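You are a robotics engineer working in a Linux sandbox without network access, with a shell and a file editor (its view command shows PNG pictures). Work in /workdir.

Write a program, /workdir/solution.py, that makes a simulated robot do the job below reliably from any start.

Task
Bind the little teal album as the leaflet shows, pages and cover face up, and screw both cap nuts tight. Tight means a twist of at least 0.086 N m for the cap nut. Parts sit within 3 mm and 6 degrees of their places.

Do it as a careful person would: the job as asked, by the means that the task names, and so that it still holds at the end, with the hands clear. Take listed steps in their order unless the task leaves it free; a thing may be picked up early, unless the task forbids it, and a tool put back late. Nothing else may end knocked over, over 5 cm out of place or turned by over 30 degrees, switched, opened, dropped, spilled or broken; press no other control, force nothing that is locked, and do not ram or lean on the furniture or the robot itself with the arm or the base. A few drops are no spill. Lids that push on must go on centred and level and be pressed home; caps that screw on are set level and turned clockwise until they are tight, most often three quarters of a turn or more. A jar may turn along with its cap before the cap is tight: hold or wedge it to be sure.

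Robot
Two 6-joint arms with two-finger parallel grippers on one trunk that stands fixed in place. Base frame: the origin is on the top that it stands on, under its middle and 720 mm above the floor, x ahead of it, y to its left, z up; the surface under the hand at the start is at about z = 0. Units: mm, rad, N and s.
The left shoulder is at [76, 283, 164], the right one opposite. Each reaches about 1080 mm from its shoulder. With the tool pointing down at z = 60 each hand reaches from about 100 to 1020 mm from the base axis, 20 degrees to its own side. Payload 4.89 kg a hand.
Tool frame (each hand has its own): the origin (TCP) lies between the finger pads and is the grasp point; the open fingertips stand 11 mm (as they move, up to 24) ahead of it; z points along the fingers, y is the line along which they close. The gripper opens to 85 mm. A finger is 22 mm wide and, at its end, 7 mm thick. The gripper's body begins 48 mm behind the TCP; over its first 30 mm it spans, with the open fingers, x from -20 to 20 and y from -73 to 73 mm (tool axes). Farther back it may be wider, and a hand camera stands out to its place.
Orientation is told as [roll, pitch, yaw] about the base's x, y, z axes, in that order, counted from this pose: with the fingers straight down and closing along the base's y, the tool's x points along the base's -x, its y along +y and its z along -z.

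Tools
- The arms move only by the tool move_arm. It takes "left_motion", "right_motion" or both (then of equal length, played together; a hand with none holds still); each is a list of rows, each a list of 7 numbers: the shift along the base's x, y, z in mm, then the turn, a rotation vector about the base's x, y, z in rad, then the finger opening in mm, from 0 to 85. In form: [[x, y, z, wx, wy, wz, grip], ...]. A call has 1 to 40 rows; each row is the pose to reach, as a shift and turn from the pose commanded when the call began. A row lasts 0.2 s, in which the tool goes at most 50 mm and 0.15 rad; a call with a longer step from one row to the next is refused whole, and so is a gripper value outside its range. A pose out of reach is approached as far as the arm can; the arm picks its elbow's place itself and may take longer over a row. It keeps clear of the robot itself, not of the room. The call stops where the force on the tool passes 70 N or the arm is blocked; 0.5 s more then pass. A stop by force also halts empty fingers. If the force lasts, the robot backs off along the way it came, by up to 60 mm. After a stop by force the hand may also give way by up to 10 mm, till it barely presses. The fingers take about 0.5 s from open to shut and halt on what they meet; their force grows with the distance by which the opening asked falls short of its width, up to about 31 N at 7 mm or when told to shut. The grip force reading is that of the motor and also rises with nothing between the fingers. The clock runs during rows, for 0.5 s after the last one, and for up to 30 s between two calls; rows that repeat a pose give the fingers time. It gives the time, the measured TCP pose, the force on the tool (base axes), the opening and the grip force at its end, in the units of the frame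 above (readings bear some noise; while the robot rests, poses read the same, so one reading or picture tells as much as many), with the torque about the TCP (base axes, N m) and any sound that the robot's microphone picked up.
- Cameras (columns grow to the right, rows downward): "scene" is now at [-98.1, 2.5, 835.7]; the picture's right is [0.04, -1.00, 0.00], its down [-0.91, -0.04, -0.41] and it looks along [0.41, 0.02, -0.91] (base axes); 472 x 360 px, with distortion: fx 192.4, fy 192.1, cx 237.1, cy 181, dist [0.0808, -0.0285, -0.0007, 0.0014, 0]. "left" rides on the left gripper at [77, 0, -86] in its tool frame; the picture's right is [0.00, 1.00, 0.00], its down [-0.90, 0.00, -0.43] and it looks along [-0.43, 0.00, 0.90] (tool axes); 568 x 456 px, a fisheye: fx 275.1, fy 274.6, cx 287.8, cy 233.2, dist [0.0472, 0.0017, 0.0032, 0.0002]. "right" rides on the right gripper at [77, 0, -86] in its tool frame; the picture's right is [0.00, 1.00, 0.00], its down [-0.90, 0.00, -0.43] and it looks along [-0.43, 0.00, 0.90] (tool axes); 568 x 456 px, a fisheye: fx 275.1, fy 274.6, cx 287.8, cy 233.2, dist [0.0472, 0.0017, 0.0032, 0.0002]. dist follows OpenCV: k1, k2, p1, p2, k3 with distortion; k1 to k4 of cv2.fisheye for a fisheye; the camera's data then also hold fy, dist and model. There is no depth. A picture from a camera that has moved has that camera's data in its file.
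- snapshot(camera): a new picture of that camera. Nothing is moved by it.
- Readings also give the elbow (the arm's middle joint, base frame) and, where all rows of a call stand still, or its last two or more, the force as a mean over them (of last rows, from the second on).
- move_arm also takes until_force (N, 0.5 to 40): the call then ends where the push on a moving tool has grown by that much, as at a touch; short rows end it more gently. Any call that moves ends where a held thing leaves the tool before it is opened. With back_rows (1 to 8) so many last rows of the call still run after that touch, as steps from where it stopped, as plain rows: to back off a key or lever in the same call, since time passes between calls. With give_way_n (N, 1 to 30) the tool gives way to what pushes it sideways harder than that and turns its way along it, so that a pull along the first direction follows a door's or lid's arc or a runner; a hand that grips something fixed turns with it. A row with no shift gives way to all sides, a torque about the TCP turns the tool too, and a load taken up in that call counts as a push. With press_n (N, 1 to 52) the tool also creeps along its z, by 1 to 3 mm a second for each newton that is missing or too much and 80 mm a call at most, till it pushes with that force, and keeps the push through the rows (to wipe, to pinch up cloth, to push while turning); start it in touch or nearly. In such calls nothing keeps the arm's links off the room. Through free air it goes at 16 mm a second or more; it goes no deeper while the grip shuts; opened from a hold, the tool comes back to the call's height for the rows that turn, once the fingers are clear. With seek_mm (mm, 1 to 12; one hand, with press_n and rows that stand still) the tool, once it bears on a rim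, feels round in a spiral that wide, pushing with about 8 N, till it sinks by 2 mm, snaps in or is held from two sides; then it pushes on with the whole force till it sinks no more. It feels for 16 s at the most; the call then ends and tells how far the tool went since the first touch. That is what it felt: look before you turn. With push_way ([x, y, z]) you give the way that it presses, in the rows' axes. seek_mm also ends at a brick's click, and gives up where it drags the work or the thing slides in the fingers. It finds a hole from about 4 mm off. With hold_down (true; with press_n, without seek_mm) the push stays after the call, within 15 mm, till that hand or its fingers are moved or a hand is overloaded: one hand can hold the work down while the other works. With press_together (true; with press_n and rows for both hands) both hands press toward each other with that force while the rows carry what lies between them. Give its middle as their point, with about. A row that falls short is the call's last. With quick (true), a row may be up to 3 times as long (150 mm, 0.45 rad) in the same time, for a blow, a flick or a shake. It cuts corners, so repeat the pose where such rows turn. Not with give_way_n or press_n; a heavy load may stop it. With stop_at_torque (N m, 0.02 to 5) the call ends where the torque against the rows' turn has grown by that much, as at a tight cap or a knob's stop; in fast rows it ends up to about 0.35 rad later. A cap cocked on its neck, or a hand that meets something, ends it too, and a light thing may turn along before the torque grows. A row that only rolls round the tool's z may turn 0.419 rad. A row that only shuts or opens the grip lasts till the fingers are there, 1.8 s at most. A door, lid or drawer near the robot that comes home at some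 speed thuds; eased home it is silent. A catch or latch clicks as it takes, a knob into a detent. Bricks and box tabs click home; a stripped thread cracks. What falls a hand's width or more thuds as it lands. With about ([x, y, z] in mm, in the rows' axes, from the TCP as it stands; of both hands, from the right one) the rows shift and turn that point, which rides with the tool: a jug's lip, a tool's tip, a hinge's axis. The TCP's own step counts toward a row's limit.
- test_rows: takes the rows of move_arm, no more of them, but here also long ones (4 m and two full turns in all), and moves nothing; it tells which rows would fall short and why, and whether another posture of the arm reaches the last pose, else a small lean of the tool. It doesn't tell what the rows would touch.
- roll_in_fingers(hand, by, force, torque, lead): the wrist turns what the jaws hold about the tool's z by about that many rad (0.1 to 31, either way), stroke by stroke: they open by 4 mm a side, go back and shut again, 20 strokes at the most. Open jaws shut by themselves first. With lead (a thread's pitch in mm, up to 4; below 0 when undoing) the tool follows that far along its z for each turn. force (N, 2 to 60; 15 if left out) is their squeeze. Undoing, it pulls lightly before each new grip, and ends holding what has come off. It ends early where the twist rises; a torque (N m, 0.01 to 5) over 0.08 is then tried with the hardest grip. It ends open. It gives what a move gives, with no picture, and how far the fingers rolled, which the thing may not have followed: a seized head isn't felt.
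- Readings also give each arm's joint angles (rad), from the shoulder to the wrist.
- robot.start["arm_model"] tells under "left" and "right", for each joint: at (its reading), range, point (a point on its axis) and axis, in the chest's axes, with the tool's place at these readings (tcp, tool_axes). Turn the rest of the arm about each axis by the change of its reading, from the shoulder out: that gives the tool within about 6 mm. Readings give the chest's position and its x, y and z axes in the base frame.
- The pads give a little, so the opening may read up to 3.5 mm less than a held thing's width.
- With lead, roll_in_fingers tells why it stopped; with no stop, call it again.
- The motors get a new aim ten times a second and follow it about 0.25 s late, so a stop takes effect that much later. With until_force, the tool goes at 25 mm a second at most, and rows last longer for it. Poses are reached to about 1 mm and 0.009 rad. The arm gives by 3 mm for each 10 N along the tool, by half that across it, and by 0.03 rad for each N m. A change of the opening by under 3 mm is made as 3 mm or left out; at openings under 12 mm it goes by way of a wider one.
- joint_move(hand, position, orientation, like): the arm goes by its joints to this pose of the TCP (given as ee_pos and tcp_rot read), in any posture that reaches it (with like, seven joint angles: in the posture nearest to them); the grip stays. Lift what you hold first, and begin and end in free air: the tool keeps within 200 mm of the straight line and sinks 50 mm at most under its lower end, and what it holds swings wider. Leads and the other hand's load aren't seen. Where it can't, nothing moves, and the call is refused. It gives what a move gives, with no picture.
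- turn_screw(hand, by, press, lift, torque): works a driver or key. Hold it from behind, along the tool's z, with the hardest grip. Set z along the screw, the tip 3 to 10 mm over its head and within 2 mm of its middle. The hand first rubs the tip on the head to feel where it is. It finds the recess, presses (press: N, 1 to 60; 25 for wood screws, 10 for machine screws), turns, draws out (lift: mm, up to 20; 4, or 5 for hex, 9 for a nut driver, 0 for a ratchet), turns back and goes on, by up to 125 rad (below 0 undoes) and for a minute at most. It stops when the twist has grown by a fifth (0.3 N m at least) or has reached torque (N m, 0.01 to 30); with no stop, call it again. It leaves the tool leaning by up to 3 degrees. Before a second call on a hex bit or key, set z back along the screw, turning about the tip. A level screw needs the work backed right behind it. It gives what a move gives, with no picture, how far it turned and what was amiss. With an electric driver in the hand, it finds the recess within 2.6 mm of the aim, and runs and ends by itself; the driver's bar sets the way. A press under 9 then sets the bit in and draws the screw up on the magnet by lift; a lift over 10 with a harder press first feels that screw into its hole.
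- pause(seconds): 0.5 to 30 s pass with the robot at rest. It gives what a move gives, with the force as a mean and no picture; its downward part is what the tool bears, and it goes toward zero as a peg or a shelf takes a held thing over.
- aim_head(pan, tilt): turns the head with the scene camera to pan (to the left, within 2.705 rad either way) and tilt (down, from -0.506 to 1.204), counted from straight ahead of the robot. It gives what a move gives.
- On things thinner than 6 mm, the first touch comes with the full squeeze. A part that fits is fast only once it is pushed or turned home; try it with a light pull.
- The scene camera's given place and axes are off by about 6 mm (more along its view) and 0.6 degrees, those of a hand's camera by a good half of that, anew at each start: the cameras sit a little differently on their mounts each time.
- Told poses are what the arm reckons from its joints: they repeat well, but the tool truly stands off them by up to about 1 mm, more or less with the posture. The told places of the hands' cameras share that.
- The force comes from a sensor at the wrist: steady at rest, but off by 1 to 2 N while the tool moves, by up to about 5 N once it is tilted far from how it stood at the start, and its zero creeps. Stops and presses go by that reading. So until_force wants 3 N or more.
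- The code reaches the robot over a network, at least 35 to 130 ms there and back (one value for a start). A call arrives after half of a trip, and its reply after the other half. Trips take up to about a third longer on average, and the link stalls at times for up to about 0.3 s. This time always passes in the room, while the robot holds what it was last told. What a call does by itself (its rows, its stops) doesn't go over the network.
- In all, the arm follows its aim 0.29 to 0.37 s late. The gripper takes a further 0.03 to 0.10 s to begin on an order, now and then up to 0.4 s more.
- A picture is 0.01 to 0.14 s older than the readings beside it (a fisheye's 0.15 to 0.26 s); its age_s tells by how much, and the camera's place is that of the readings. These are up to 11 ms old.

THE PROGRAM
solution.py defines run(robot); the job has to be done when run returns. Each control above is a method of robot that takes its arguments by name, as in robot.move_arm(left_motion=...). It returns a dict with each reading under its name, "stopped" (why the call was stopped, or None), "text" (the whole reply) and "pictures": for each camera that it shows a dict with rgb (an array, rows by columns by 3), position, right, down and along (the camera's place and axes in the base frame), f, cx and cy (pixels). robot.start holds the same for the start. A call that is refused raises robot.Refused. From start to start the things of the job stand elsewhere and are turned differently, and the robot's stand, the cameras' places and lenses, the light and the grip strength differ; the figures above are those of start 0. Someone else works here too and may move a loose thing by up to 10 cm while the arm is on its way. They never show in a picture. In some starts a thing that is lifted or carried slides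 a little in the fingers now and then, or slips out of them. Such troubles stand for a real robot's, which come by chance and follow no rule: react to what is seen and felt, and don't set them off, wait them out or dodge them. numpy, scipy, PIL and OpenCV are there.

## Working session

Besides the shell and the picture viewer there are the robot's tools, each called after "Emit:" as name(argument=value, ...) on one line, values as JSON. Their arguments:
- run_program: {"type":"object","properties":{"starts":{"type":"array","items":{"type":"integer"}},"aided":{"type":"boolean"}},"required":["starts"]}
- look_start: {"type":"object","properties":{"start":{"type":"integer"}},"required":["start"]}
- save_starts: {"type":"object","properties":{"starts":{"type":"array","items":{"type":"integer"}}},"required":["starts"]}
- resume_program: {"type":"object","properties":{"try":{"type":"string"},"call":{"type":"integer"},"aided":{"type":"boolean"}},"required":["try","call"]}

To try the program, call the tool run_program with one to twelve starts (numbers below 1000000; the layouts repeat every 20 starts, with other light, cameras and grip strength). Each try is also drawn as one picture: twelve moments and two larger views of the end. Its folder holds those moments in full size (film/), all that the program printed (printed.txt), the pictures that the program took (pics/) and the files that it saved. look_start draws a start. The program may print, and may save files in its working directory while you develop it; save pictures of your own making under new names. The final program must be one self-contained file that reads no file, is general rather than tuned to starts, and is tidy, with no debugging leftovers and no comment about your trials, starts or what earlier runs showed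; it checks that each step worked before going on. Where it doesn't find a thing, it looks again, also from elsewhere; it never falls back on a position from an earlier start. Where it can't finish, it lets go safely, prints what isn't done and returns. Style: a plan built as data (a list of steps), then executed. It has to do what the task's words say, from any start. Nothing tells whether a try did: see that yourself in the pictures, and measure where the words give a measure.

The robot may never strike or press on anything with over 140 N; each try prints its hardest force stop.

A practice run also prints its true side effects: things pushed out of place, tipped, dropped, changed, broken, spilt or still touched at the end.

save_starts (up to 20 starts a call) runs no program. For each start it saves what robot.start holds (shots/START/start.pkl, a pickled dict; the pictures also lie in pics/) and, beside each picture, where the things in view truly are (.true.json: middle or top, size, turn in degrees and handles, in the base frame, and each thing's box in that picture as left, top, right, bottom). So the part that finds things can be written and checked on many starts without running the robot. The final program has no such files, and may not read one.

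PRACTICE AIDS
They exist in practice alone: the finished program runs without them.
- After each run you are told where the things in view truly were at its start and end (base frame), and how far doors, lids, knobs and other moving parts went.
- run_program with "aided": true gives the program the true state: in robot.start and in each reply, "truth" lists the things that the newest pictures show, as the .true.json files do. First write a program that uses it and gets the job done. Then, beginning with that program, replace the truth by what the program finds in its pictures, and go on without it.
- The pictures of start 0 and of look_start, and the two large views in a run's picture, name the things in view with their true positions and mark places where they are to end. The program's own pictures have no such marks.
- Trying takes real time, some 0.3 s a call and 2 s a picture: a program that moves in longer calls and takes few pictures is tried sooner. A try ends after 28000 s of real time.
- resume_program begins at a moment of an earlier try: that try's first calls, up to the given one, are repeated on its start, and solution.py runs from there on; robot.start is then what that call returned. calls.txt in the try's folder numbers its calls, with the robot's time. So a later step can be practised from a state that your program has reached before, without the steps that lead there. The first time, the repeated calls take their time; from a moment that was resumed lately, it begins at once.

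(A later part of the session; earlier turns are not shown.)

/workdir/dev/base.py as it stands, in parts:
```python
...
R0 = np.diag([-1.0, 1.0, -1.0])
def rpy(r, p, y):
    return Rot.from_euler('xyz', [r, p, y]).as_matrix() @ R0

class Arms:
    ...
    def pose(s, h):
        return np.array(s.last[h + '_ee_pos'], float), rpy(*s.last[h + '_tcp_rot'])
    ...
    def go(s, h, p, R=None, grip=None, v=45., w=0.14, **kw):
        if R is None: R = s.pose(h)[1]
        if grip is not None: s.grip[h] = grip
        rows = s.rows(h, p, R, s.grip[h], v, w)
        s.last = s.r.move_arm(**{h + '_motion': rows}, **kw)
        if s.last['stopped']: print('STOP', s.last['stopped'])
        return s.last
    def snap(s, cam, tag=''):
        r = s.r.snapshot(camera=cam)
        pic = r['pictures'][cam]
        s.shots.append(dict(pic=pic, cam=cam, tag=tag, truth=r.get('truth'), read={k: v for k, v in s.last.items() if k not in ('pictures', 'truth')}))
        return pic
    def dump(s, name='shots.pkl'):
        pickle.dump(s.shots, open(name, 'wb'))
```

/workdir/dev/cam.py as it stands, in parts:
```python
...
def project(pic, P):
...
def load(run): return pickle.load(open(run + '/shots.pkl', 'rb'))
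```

View /workdir/pics/leaf.png

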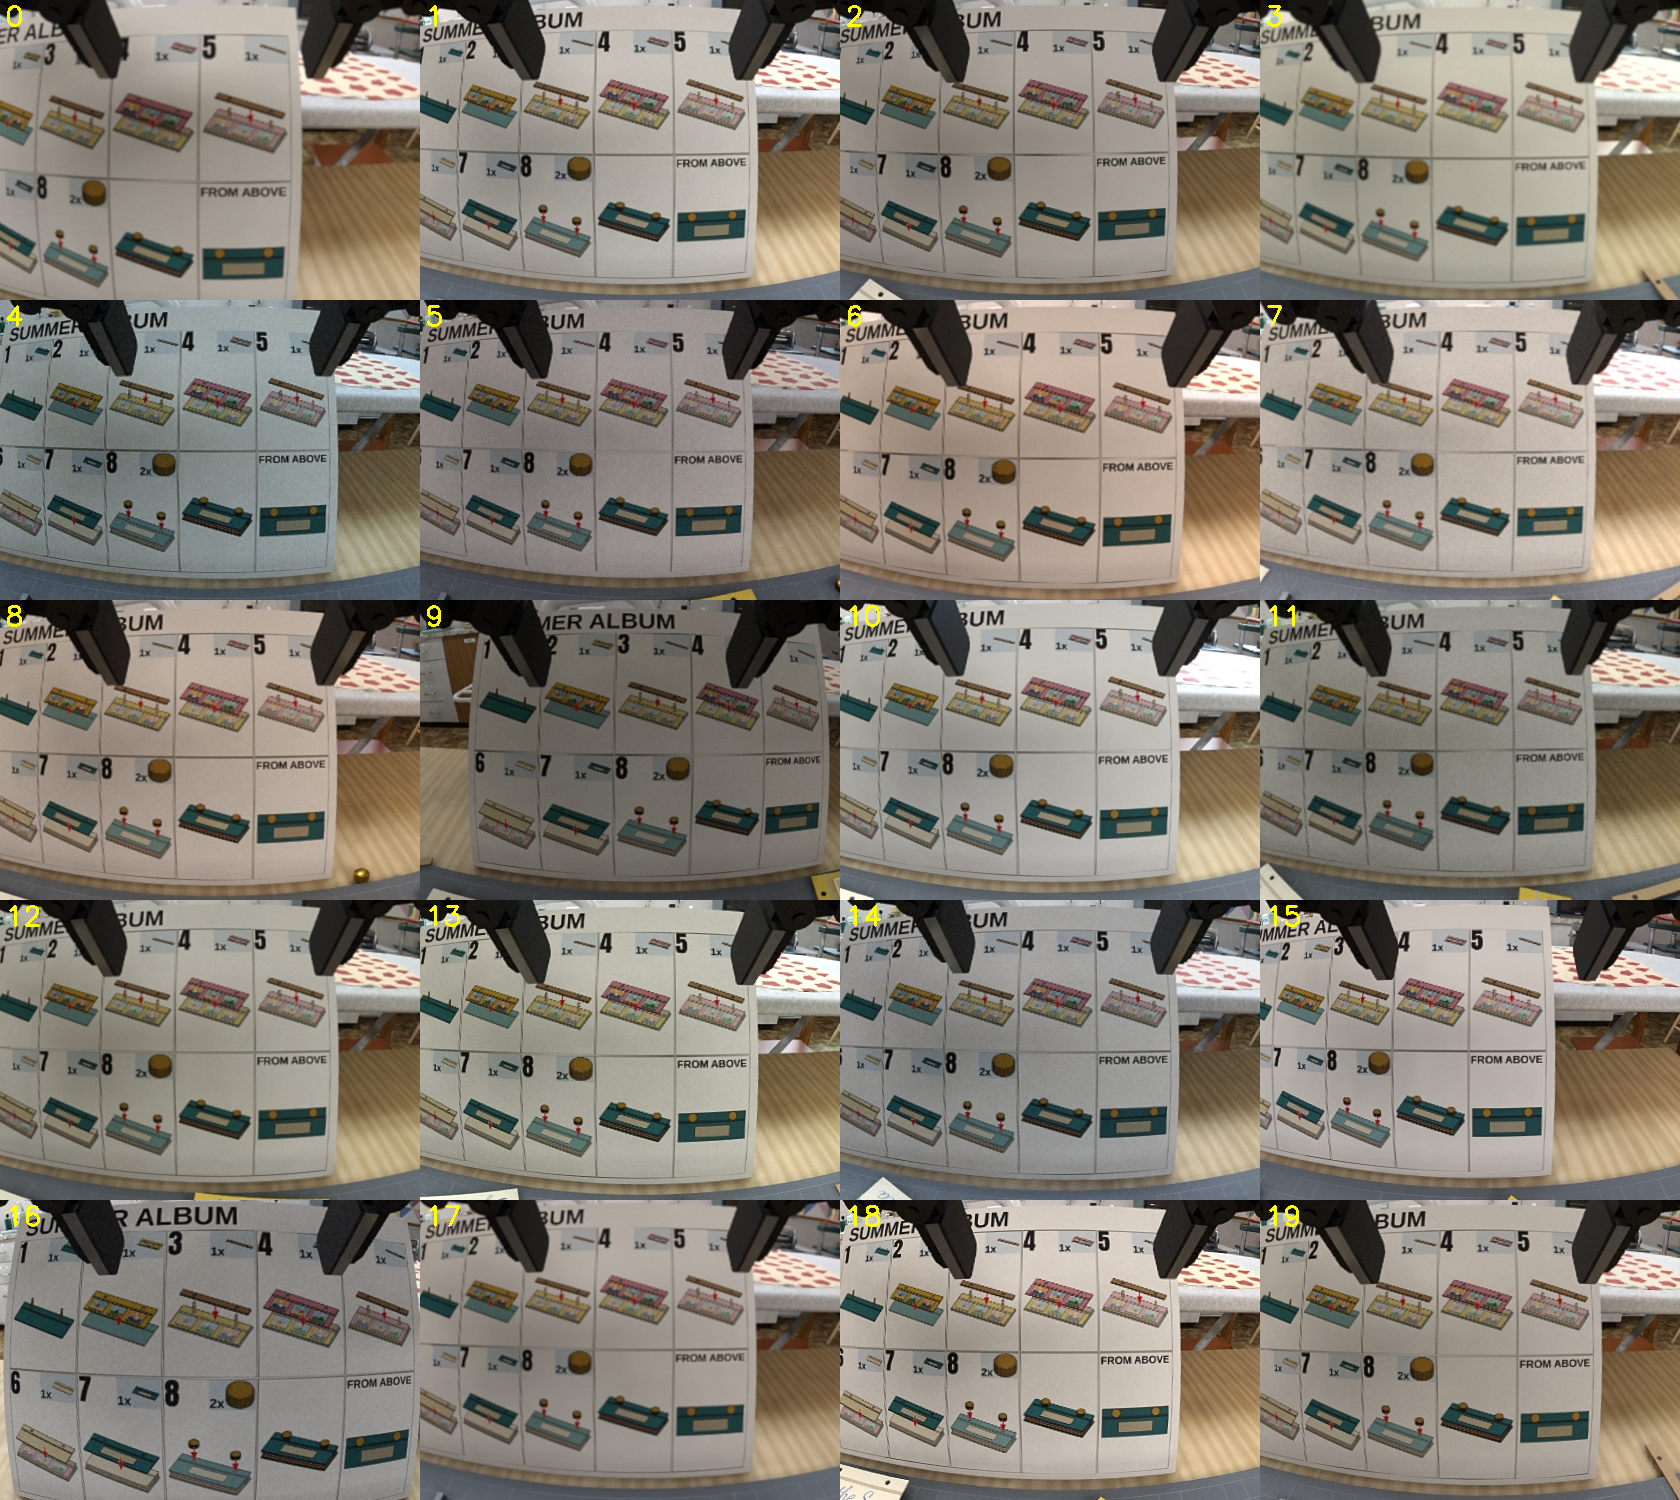

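View /workdir/pics/a1.png

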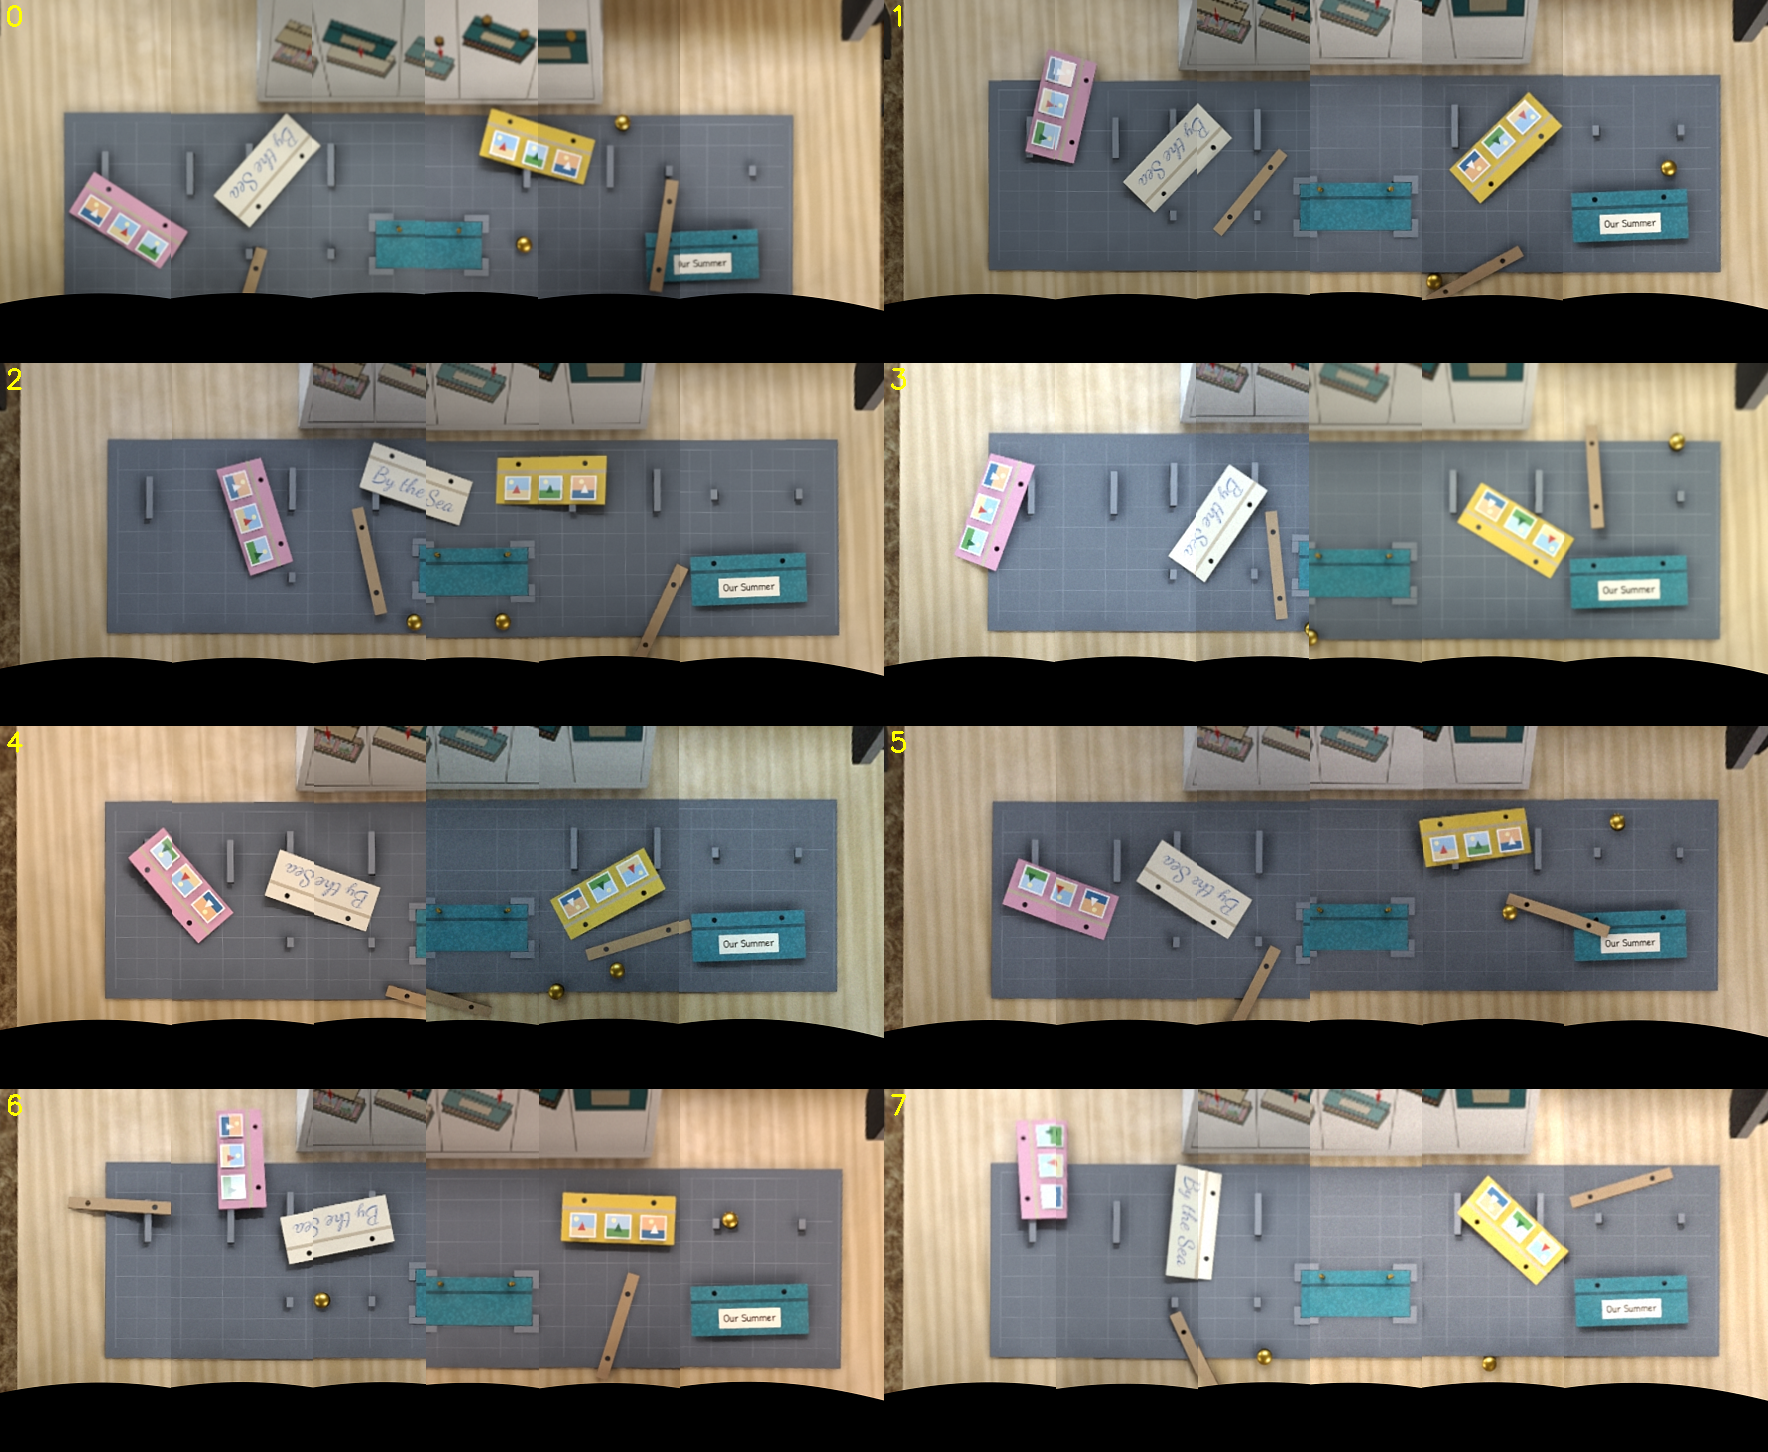

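View /workdir/pics/a2.png

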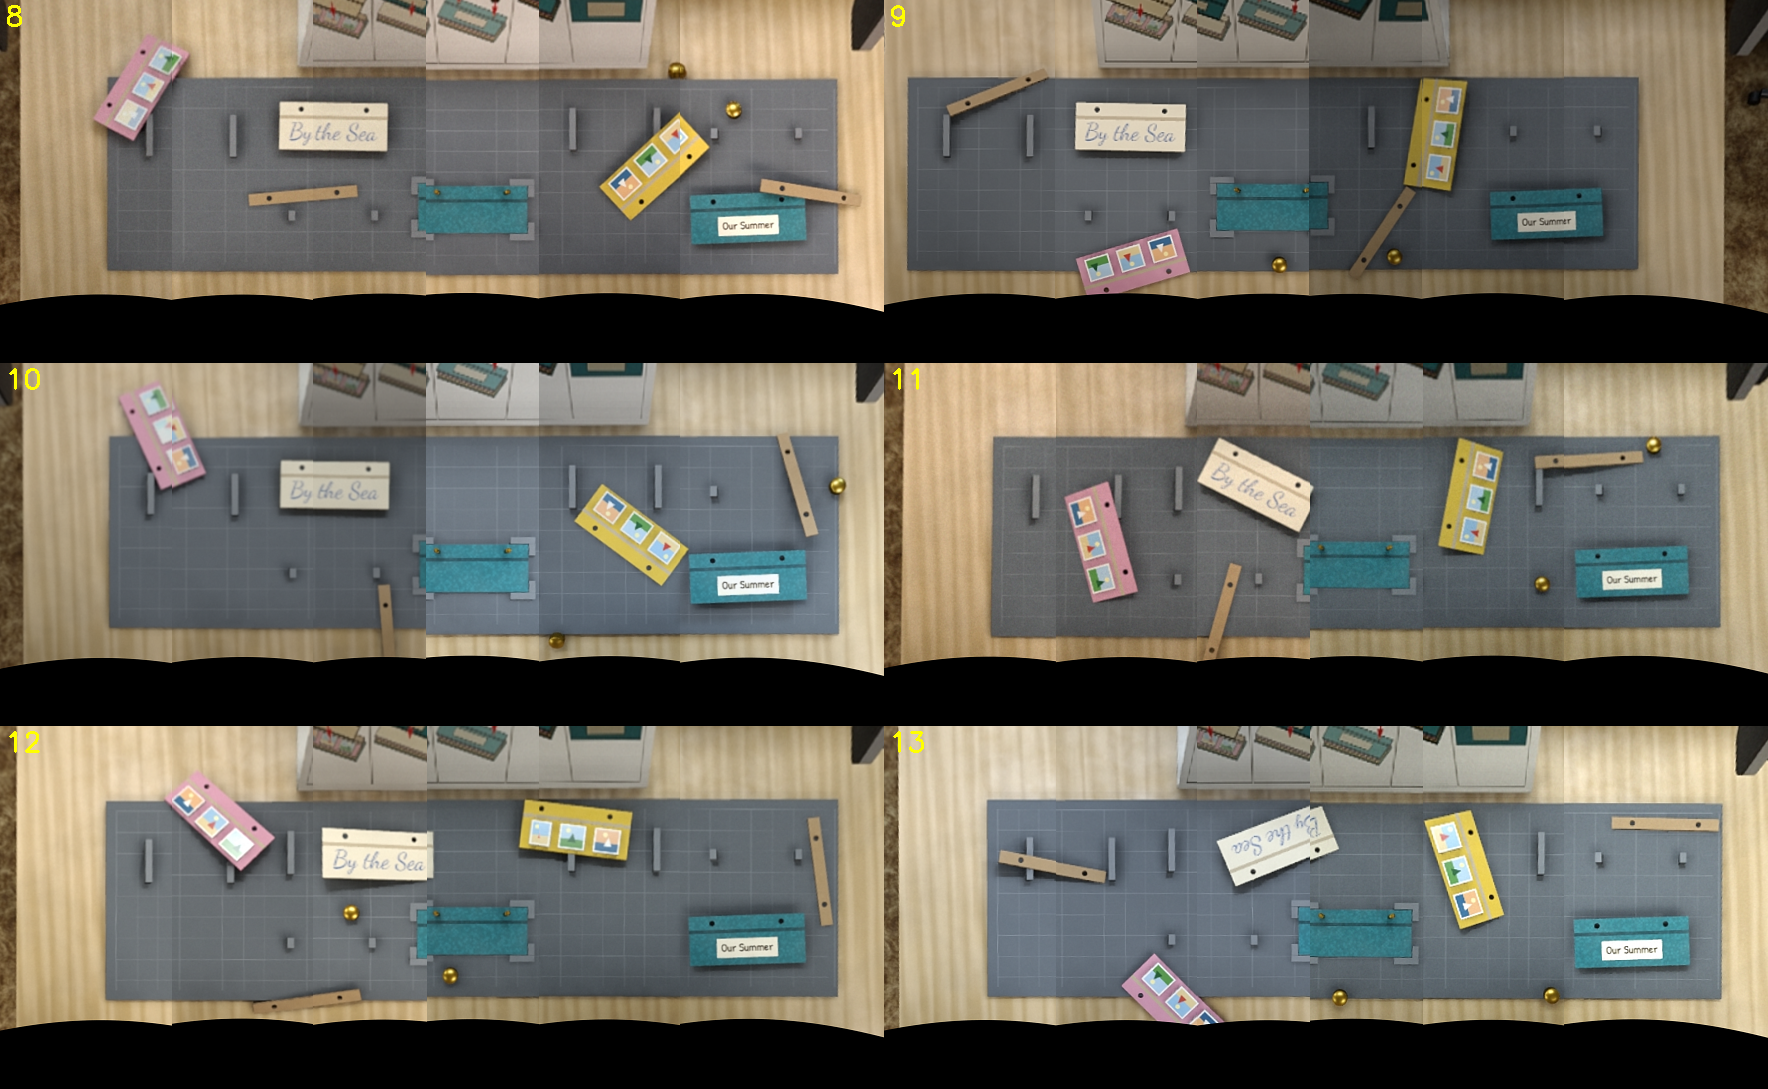

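View /workdir/pics/a3.png

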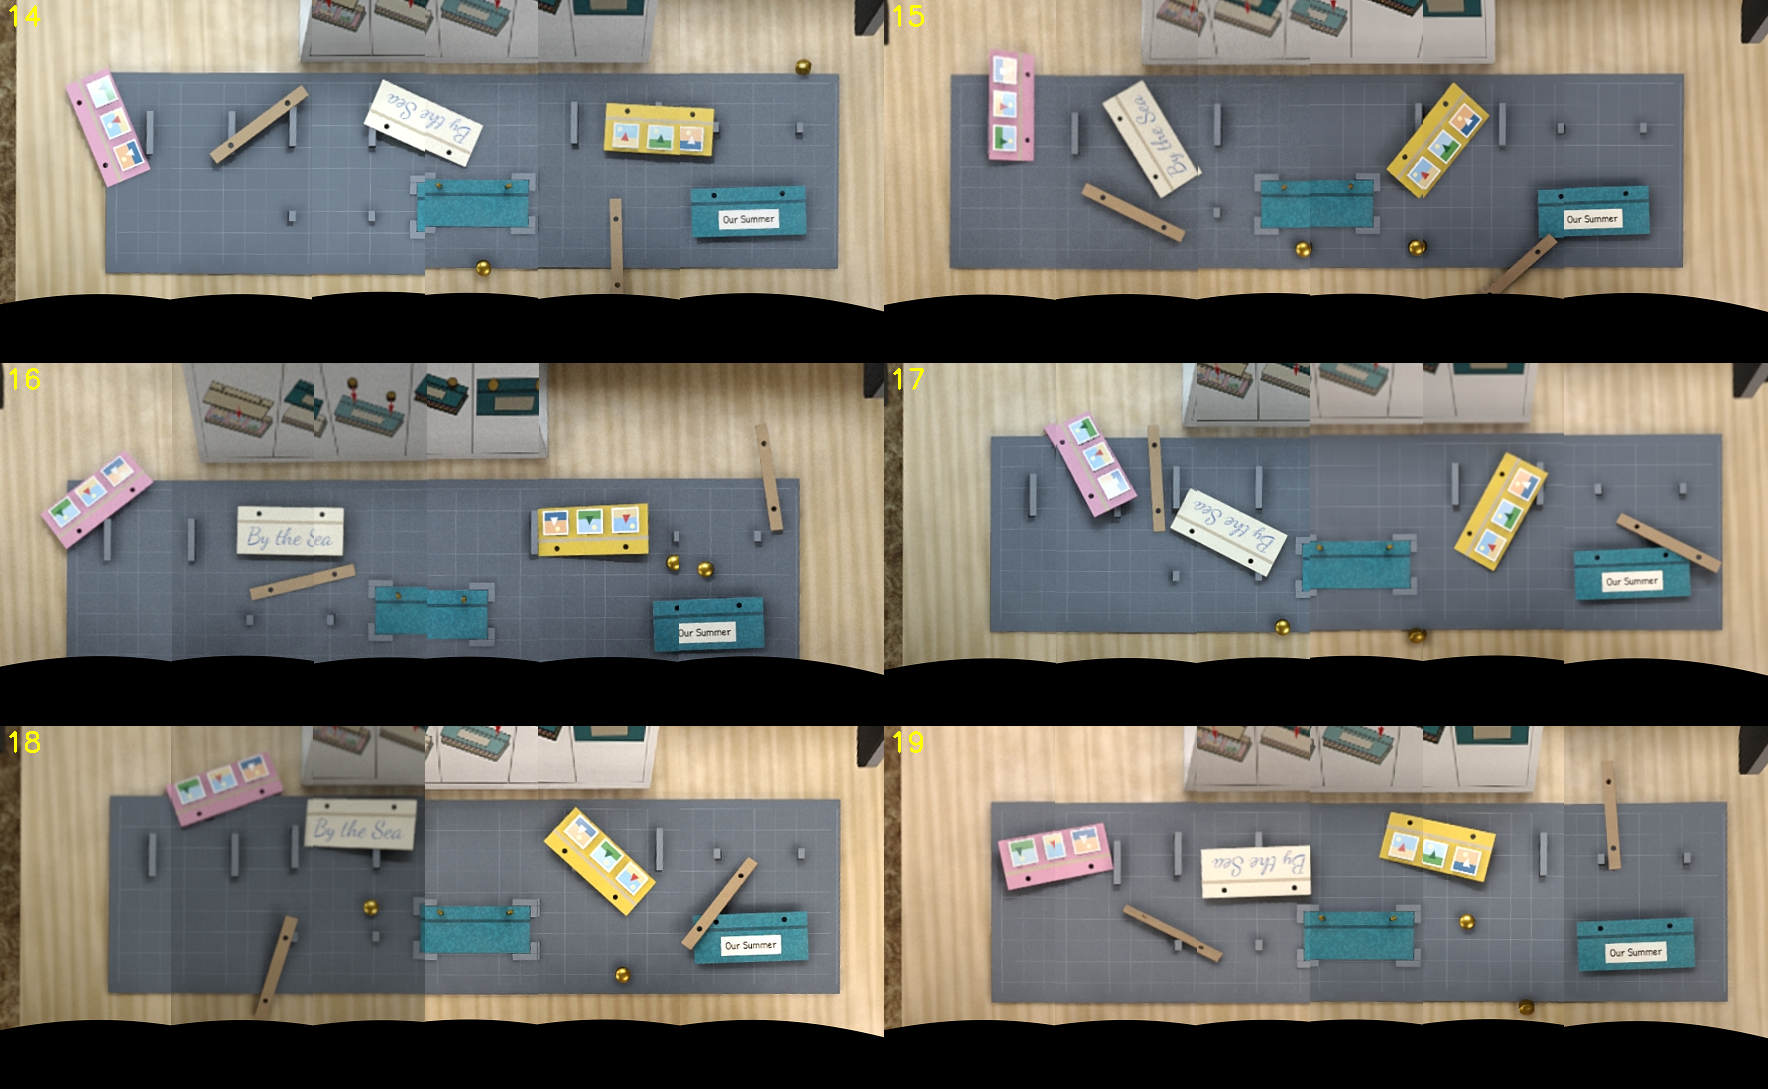

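```bash
cd /workdir; cat > dev/e3.py <<'E'
def run(robot):
    A = Arms(robot)
    for h in ('left', 'right'):
        p, R = A.pose(h)
        r = A.go(h, [p[0], p[1], 360], R0)
    A.go('left', [380, 480, 360], R0)
    A.go('right', [340, -150, 360], R0)
    h = 'right'
    for z in (120, 55):
        for yaw in (-1.57, -0.8, 0, 0.8, 1.57):
            A.go(h, [310, -65, z], rpy(0, 0, yaw)); A.snap(h, 'back')
    A.go(h, [310, -65, 70], rpy(0, -0.5, 0)); A.snap(h, 'back')
    A.go(h, [310, -65, 70], rpy(0, -0.9, 0)); A.snap(h, 'back')
    A.go(h, [310, -65, 70], rpy(0, 0.4, 0)); A.snap(h, 'back')
    for nm, (x, y) in dict(yellow=(395, -235), spacer=(270, -235), nut=(395, -371), front=(290, -395)).items():
        for yaw in (-1.2, 0, 1.2):
            A.go(h, [x, y, 50], rpy(0, 0, yaw)); A.snap(h, nm)
    A.go(h, [395, -371, 50], rpy(0, 0, 0))
    A.go(h, [405, -371, 40], rpy(0, -0.8, 0)); A.snap(h, 'nut')
    A.go(h, [370, -150, 60], R0)
    A.go(h, [385, -80, 45], R0)
    for g in (85, 75, 65, 56, 45, 30, 20, 14, 0):
        A.go(h, [385, -80, 36], R0, grip=g)
        A.go(h, [385, -80, 36], R0, grip=g)
        A.snap(h, 'finger')
        f0 = A.last[h + '_force']
        r = A.go(h, [385, -80, 10], R0, v=1.0, until_force=3)
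        print(g, r[h + '_opening'], r[h + '_ee_pos'], r[h + '_tcp_rot'], f0, r[h + '_force'], r[h + '_moment'], r[h+'_finger_force'])
        A.go(h, [385, -80, 36], R0)
    print(r['text'])
    A.dump()
E
cat dev/base.py dev/e3.py > solution.py
```

```text
(no output)
```

Emit:
run_program(starts=[6], aided=true)

```text
start 6: the program ran to its end; ended at 134 s after 104 calls; force stops 0; side effects: none; picture: runs/006_start6/film.png
truly, at the start (base frame, mm): yellow album page middle [395.0, -235.0, 19.0], turned -92.0 degrees; spacer strip middle [404.0, 357.0, 13.0], turned -97.0 degrees; pink album page middle [464.0, 214.0, 11.0], turned -178.0 degrees; spacer strip middle [270.0, -235.0, 8.0], turned 163.0 degrees; cream album page middle [375.0, 98.0, 17.0], turned 101.0 degrees; front cover middle [290.0, -395.0, 18.0], turned -88.0 degrees; cap nut middle [291.0, 115.0, 12.0], turned 30.0 degrees; cap nut middle [395.0, -371.0, 12.0], turned -81.0 degrees; iron heat dial middle [820.0, 45.0, 238.0], turned to 0.0 degrees (shut 0.0, open 270.0); iron middle [820.0, 60.0, 235.0], turned -90.0 degrees; album leaflet middle [570.0, -65.0, 133.0], turned -90.0 degrees; quilt square middle [818.0, -382.0, 160.0], its own corners [[973.0, -210.0, 160.0], [669.0, -228.0, 163.0], [674.0, -534.0, 161.0], [977.0, -518.0, 167.0]], 100% lying open; ironing board middle [820.0, -350.0, -281.0], turned -90.0 degrees; album project board middle [340.0, -65.0, 8.0], turned -90.0 degrees
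truly, at the end (base frame, mm): yellow album page middle [395.0, -235.0, 19.0], turned -92.0 degrees; spacer strip middle [404.0, 357.0, 13.0], turned -97.0 degrees; pink album page middle [464.0, 214.0, 11.0], turned -178.0 degrees; spacer strip middle [270.0, -235.0, 8.0], turned 163.0 degrees; cream album page middle [375.0, 98.0, 17.0], turned 101.0 degrees; front cover middle [290.0, -395.0, 18.0], turned -88.0 degrees; cap nut middle [291.0, 115.0, 12.0], turned 30.0 degrees; cap nut middle [395.0, -371.0, 12.0], turned -81.0 degrees; album project board middle [340.0, -65.0, 8.0], turned -90.0 degrees; back cover middle [300.0, -65.0, 20.0], turned -90.0 degrees; album leaflet middle [570.0, -65.0, 133.0], turned -90.0 degrees
truly, parts that move: iron heat dial turns from 0 (shut) to 270 (open) degrees: 0 at the start, 0 to 0 on the way, 0 at the end
h as was asked; the commanded pose now lies on the row's line, as far along as the tool got
56 56.4 [385.0, -79.2, 25.7] [0.003, 0.0, 0.0] [0.1, -0.6, 0.0] [-0.1, 0.0, 1.0] [-0.01, -0.04, 0.03] 0.7
STOP stopped in row 11 (right hand): the force on the tool changed by as much as was asked; the commanded pose now lies on the row's line, as far along as the tool got
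45 45.2 [385.4, -79.6, 27.7] [-0.003, 0.0, 0.0] [0.3, -0.5, 0.1] [-0.3, -0.2, 0.9] [0.03, 0.01, 0.03] 0.0
STOP stopped in row 9 (right hand): the force on the tool changed by as much as was asked; the commanded pose now lies on the row's line, as far along as the tool got
30 30.4 [385.4, -80.2, 29.4] [-0.003, 0.0, 0.0] [0.4, -0.6, 0.1] [0.4, -0.3, 0.8] [0.06, 0.06, 0.02] 0.1
STOP stopped in row 8 (right hand): the force on the tool changed by as much as was asked; the commanded pose now lies on the row's line, as far along as the tool got
20 20.4 [384.6, -80.4, 30.1] [0.005, -0.002, 0.0] [-0.1, -0.4, 0.0] [-0.2, -0.4, 0.6] [0.01, -0.05, 0.03] 0.5
STOP stopped in row 8 (right hand): the force on the tool changed by as much as was asked; the commanded pose now lies on the row's line, as far along as the tool got
14 14.4 [385.7, -80.6, 30.2] [0.005, -0.002, 0.0] [0.2, -0.1, 0.3] [0.0, -0.2, 0.7] [0.02, -0.02, 0.02] 0.0
STOP stopped in row 8 (right hand): the force on the tool changed by as much as was asked; the commanded pose now lies on the row's line, as far along as the tool got
0 0.0 [385.5, -80.2, 29.9] [0.005, -0.002, 0.002] [0.0, 0.2, 0.3] [0.3, -0.3, 0.7] [0.04, 0.04, 0.03] 22.5
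time: 133.3
left_ee_pos: [379.5, 480.1, 360.1]
left_tcp_rot: [-0.001, 0.0, 0.0]
left_force: [0.1, 1.1, -1.4]
left_moment: [-0.15, 0.01, -0.01]
left_opening: 85.2
left_finger_force: 0.0
left_joint angles: [-0.611, -0.466, 0.0, 1.887, 1.419, 1.569, -0.613]
left_elbow: [-91.8, 305.0, 544.1]
right_ee_pos: [385.5, -80.2, 29.9]
right_tcp_rot: [0.005, -0.002, 0.002]
right_force: [0.3, -0.3, 0.7]
right_moment: [0.04, 0.04, 0.03]
right_opening: 0.0
right_finger_force: 22.5
right_joint angles: [0.517, 0.246, 0.0, 2.217, 2.466, 1.567, 0.515]
right_elbow: [146.0, -363.0, 575.8]
right joints allow a turn about the tool's z of: [2.443, -3.491]
chest position: [0.0, 0.0, 164.0]
chest axes: [[1.0, 0.0, 0.0], [0.0, 1.0, 0.0], [0.0, 0.0, 1.0]]
head pan, tilt: [-0.145, 1.065]
stopped in row 8 (right hand): the force on the tool changed by as much as was asked; the commanded pose now lies on the row's line, as far along as the tool got
```

```bash
cd /workdir; grep -v STOP runs/006_start6/printed.txt | head -9; tail -32 runs/006_start6/calls.txt | tr '\n' ';'
python3 - <<'E'
import sys; sys.path.insert(0,'dev')
from cam import *
sh=load('runs/006_start6')
print([(i,a['tag']) for i,a in enumerate(sh)])
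print(sh[0]['truth'])
def crop(i,P,r=40,sc=5):
    pic=sh[i]['pic']; u,v=project(pic,P); im=cv2.getRectSubPix(pic['rgb'],(2*r,2*r),(float(u),float(v)))
    return cv2.resize(im,None,fx=sc,fy=sc,interpolation=cv2.INTER_CUBIC)[::-1,::-1,::-1]
r1=np.hstack([crop(i,[320,-20,20]) for i in (5,7,9,11)])
r2=np.hstack([crop(i,[395,-371,12]) for i in (19,20,21,25)])
r3=np.hstack([crop(13,[415,-190,18]),crop(14,[415,-190,18]),crop(17,[227,-222,9]),crop(23,[310,-350,19])])
cv2.imwrite('pics/c1.png',np.vstack([r1,r2,r3]))
E
```

```text
85 85.2 [384.9, -79.8, 16.8] [0.002, 0.0, 0.003] [0.0, 0.3, 0.1] [0.3, -0.1, 0.5] [0.0, 0.04, 0.01] 0.4
75 75.2 [384.5, -80.1, 20.6] [0.0, 0.0, 0.002] [0.1, 0.2, -0.1] [0.0, 0.2, 0.7] [-0.02, 0.01, 0.02] 0.2
65 65.2 [384.5, -80.0, 23.6] [-0.004, 0.0, 0.0] [0.1, 0.0, 0.0] [-0.1, -0.9, 0.8] [0.11, 0.03, 0.04] 0.0
56 56.4 [385.0, -79.2, 25.7] [0.003, 0.0, 0.0] [0.1, -0.6, 0.0] [-0.1, 0.0, 1.0] [-0.01, -0.04, 0.03] 0.7
45 45.2 [385.4, -79.6, 27.7] [-0.003, 0.0, 0.0] [0.3, -0.5, 0.1] [-0.3, -0.2, 0.9] [0.03, 0.01, 0.03] 0.0
30 30.4 [385.4, -80.2, 29.4] [-0.003, 0.0, 0.0] [0.4, -0.6, 0.1] [0.4, -0.3, 0.8] [0.06, 0.06, 0.02] 0.1
20 20.4 [384.6, -80.4, 30.1] [0.005, -0.002, 0.0] [-0.1, -0.4, 0.0] [-0.2, -0.4, 0.6] [0.01, -0.05, 0.03] 0.5
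14 14.4 [385.7, -80.6, 30.2] [0.005, -0.002, 0.0] [0.2, -0.1, 0.3] [0.0, -0.2, 0.7] [0.02, -0.02, 0.02] 0.0
0 0.0 [385.5, -80.2, 29.9] [0.005, -0.002, 0.002] [0.0, 0.2, 0.3] [0.3, -0.3, 0.7] [0.04, 0.04, 0.03] 22.5
73 100.9 s move_arm;74 101.8 s move_arm;75 102.7 s move_arm;76 103.6 s move_arm;77 103.6 s snapshot;78 106.7 s move_arm;79 107.5 s move_arm;80 108.4 s move_arm;81 109.3 s move_arm;82 109.3 s snapshot;83 112.2 s move_arm;84 113.0 s move_arm;85 114.5 s move_arm;86 115.4 s move_arm;87 115.5 s snapshot;88 117.9 s move_arm;89 118.8 s move_arm;90 120.3 s move_arm;91 121.2 s move_arm;92 121.2 s snapshot;93 123.5 s move_arm;94 124.4 s move_arm;95 125.2 s move_arm;96 126.3 s move_arm;97 126.3 s snapshot;98 128.4 s move_arm;99 129.3 s move_arm;100 130.2 s move_arm;101 131.1 s move_arm;102 131.1 s snapshot;103 133.3 s move_arm;104 134.2 s move_arm;[(0, 'back'), (1, 'back'), (2, 'back'), (3, 'back'), (4, 'back'), (5, 'back'), (6, 'back'), (7, 'back'), (8, 'back'), (9, 'back'), (10, 'back'), (11, 'back'), (12, 'back'), (13, 'yellow'), (14, 'yellow'), (15, 'yellow'), (16, 'spacer'), (17, 'spacer'), (18, 'spacer'), (19, 'nut'), (20, 'nut'), (21, 'nut'), (22, 'front'), (23, 'front'), (24, 'front'), (25, 'nut'), (26, 'finger'), (27, 'finger'), (28, 'finger'), (29, 'finger'), (30, 'finger'), (31, 'finger'), (32, 'finger'), (33, 'finger'), (34, 'finger')]
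[{'name': 'yellow album page', 'centre': [395.0, -235.0, 19.0], 'size': [130.0, 56.0, 5.0], 'yaw': -92.0, 'tilt': 0, 'foot_top_z': [16.0, 21.0]}, {'name': 'spacer strip', 'centre': [404.0, 357.0, 13.0], 'size': [130.0, 14.0, 3.0], 'yaw': -97.0, 'tilt': 10, 'foot_top_z': [0.0, 25.0]}, {'name': 'pink album page', 'centre': [464.0, 214.0, 11.0], 'size': [130.0, 56.0, 5.0], 'yaw': -178.0, 'tilt': 8, 'foot_top_z': [0.0, 23.0]}, {'name': 'spacer strip', 'centre': [270.0, -235.0, 8.0], 'size': [130.0, 14.0, 3.0], 'yaw': 163.0, 'tilt': 0, 'foot_top_z': [6.0, 9.0]}, {'name': 'cream album page', 'centre': [375.0, 98.0, 17.0], 'size': [130.0, 56.0, 2.0], 'yaw': 101.0, 'tilt': 0, 'foot_top_z': [16.0, 18.0]}, {'name': 'front cover', 'centre': [290.0, -395.0, 18.0], 'size': [134.0, 57.0, 3.0], 'yaw': -88.0, 'tilt': 0, 'foot_top_z': [16.0, 19.0]}, {'name': 'cap nut', 'centre': [291.0, 115.0, 12.0], 'size': [18.0, 18.0, 12.0], 'yaw': 30.0, 'tilt': 0, 'foot_top_z': [6.0, 18.0]}, {'name': 'back cover', 'centre': [300.0, -65.0, 20.0], 'size': [134.0, 57.0, 27.0], 'yaw': -90.0, 'tilt': 0, 'foot_top_z': [6.0, 33.0]}, {'name': 'album project board', 'centre': [340.0, -65.0, 8.0], 'size': [880.0, 240.0, 16.0], 'yaw': -90.0, 'tilt': 0, 'foot_top_z': [0.0, 16.0]}, {'name': 'album leaflet', 'centre': [570.0, -65.0, 133.0], 'size': [420.0, 193.0, 265.0], 'yaw': -90.0, 'tilt': 0, 'foot_top_z': [0.0, 265.0]}]
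```

View /workdir/pics/c1.png

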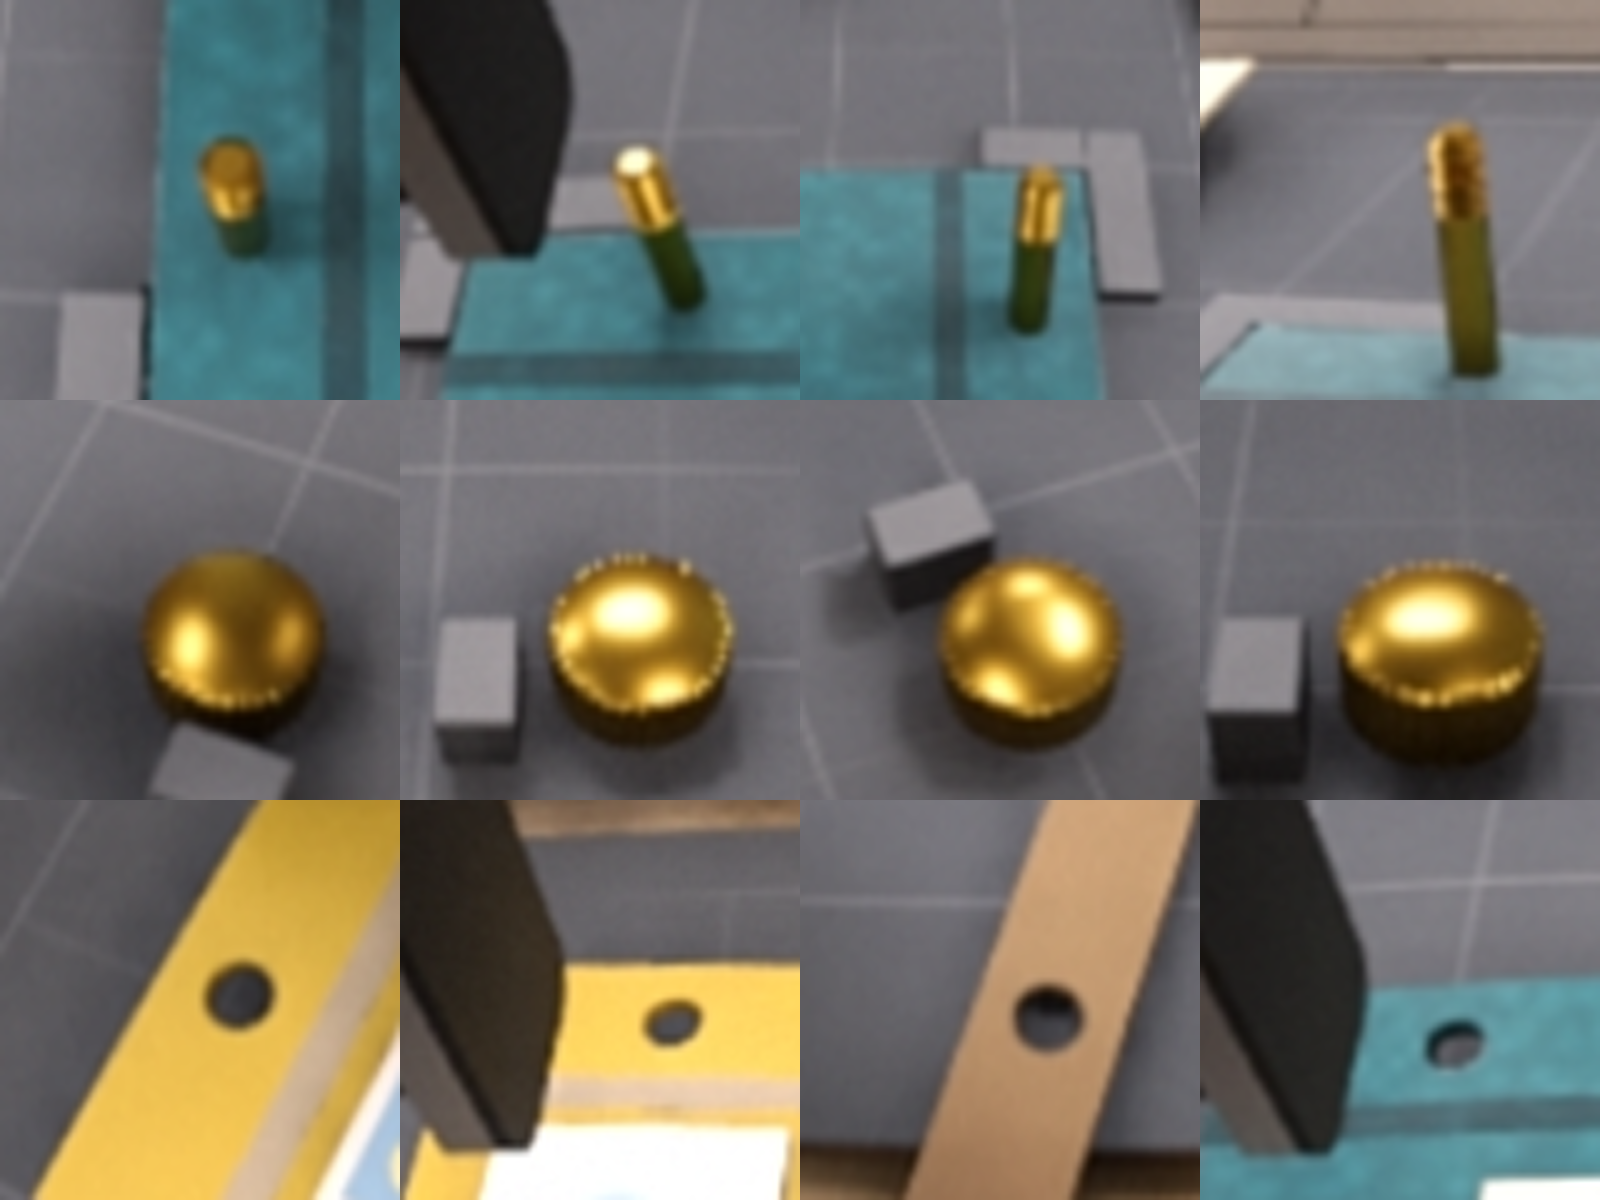

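```bash
cd /workdir; cat > dev/geo.py <<'E'
import sys; sys.path.insert(0,'dev')
from cam import *
from scipy.spatial.transform import Rotation as Rot
from scipy.optimize import least_squares
def corr(pic, c):
    A=np.stack([pic['right'],pic['down'],pic['along']],1)
    u,_,vt=np.linalg.svd(A); A=u@vt
    q=dict(pic); q['position']=pic['position']+A@c[:3]
    B=A@Rot.from_rotvec(c[3:6]).as_matrix()
    q['right'],q['down'],q['along']=B.T
    return q
def search(pic,P,N,T,reach):
    img=pic['rgb'].astype(np.float32)
    uv=project(pic,P); t=project(pic,P+T*0.1)-uv; t/=np.linalg.norm(t,axis=1)[:,None]
    n=np.stack([t[:,1],-t[:,0]],1); n*=np.sign(((project(pic,P+N*0.1)-uv)*n).sum(1))[:,None]
    s=np.arange(-reach-2,reach+2.01,0.25)
    prof=0
    for o in (-1,0,1):
        g=(uv[:,None]+s[None,:,None]*n[:,None]+o*t[:,None]).astype(np.float32)
        prof=prof+cv2.remap(img,g[...,0],g[...,1],cv2.INTER_CUBIC)/3
    d=np.linalg.norm(prof[:,8:]-prof[:,:-8],axis=2); sc=s[4:-4]
    k=d[:,1:-1].argmax(1)+1; i=np.arange(len(k))
    a,b,c=d[i,k-1],d[i,k],d[i,k+1]
    off=sc[k]+0.25*np.clip(0.5*(a-c)/(a-2*b+c-1e-9),-1,1)
    ok=(b>12)&(b>=a)&(b>=c)&(uv[:,0]>5)&(uv[:,0]<563)&(uv[:,1]>5)&(uv[:,1]<450)
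    ok&=(prof[:,0].max(1)>50)
    ok&=~((prof[:,-1].max(1)<45))
    return uv+off[:,None]*n,n,ok
def outline(L,W,holes=None,r=3.25,margin=3):
    P=[];N=[]
    for s in np.linspace(-1,1,30):
        for g in(-1,1): P.append([s*(L/2-margin),g*W/2,0]);N.append([0,g,0])
    for s in np.linspace(-1,1,12 if W>20 else 5):
        for g in(-1,1): P.append([g*L/2,s*(W/2-margin),0]);N.append([g,0,0])
    if holes is not None:
        for g in(-1,1):
            for a in np.arange(12)*np.pi/6:
                P.append([g*holes[0]+r*np.cos(a),holes[1]+r*np.sin(a),0]);N.append([-np.cos(a),-np.sin(a),0])
    N=np.array(N,float)
    return np.array(P),N,np.cross([0,0,1],N)
if __name__=='__main__':
    sh=load('runs/006_start6')
    objs=[('back',[300,-65,9,-90],[134,57]),('yellow',[395,-235,18,-92],[130,56,42,20,3.25]),('spacer',[270,-235,9,163],[130,14,42,0,3.25]),('front',[290,-395,19,-88],[134,57,42,20,3.25])]
    x=np.concatenate([np.zeros(6)]+[np.r_[o[1],0,0,o[2],np.zeros(5-len(o[2]))] for o in objs]+[[0,0]]).astype(float)
    def world(x,j):
        q=x[6+11*j:17+11*j]
        P,N,T=outline(q[6],q[7],None if j==0 else q[8:10],q[10]) if j!=2 else outline(q[6],q[7],q[8:10],q[10])
        R=Rot.from_euler('xyz',[q[4],q[5],q[3]],degrees=True).as_matrix()
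        return P@R.T+q[:3],N@R.T,T@R.T
    def cam(x,a):
        p=corr(a['pic'],x[:6]); p['f']=p['f']*(1+x[-2]); p['fy']=p['fy']*(1+x[-2]); return p
    for reach in (12,8,4,3,2,2):
        obs=[]
        for j,o in enumerate(objs):
            if reach>8 and j: continue
            for i,a in enumerate(sh):
                if a['tag']==o[0]:
                    obs.append((j,i,*search(cam(x,a),*world(x,j),reach)))
        x0=x.copy()
        def res(x,split=False):
            W=[world(x,j)[0] for j in range(4)]
            r=[((project(cam(x,sh[i]),W[j])-uv)*n).sum(1)[ok] for j,i,uv,n,ok in obs]
            if split: return r
            return np.concatenate(r+[(x-x0)*0.01,[x[-2]*(1e4 if len(sys.argv)<2 else 0)]])
        x=least_squares(res,x,loss='cauchy',f_scale=0.5 if reach<5 else 1.5,x_scale='jac').x
    np.set_printoptions(precision=3,suppress=True,linewidth=150)
    print(x[:3],np.degrees(x[3:6]),x[-2]); print(x[6:-2].reshape(4,11))
    print([(o[1],round(float(np.median(np.abs(r))),2)) for o,r in zip(obs,res(x,True))])
    np.save('dev/cal6.npy',x[:6])
E
python3 dev/geo.py; python3 dev/geo.py f
```

```text
[2.84  4.481 7.533] [-0.257  0.218 -0.082] 2.750603294223167e-07
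[[ 299.822  -65.406    8.431  -90.065    0.703   -0.006  134.231   56.652   -0.       0.       0.   ]
 [ 394.61  -235.539   18.048  -92.154    0.069   -0.155  128.761   55.139   39.552   19.534    3.078]
 [ 269.698 -235.458    9.06   162.883    0.177    0.07   128.202   13.869   39.52    -0.027    3.142]
 [ 289.437 -395.345   18.817  -88.148   -0.15    -0.084  132.606   56.494   39.576   19.858    3.129]]
[(0, 0.51), (1, 0.41), (2, 0.76), (3, 0.58), (4, 0.51), (5, 0.53), (6, 0.76), (7, 0.59), (8, 0.43), (9, 0.53), (10, 0.64), (11, 0.33), (12, 0.58), (13, 0.18), (14, 0.12), (15, 0.19), (16, 0.13), (17, 0.14), (18, 0.16), (22, 0.17), (23, 0.17), (24, 0.25)]
[2.857 4.396 7.193] [-0.285  0.212 -0.066] 0.0020581749289463524
[[ 299.826  -65.422    8.377  -90.089    0.766   -0.002  134.313   56.665   -0.      -0.      -0.   ]
 [ 394.612 -235.54    18.003  -92.168    0.091   -0.15   128.868   55.184   39.581   19.551    3.078]
 [ 269.703 -235.46     9.03   162.867    0.19     0.076  128.275   13.876   39.544   -0.023    3.131]
 [ 289.439 -395.345   18.77   -88.164   -0.128   -0.084  132.717   56.538   39.602   19.878    3.129]]
[(0, 0.48), (1, 0.44), (2, 0.79), (3, 0.62), (4, 0.55), (5, 0.55), (6, 0.74), (7, 0.58), (8, 0.41), (9, 0.53), (10, 0.59), (11, 0.36), (12, 0.59), (13, 0.19), (14, 0.14), (15, 0.19), (16, 0.14), (17, 0.15), (18, 0.15), (22, 0.18), (23, 0.16), (24, 0.24)]
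```

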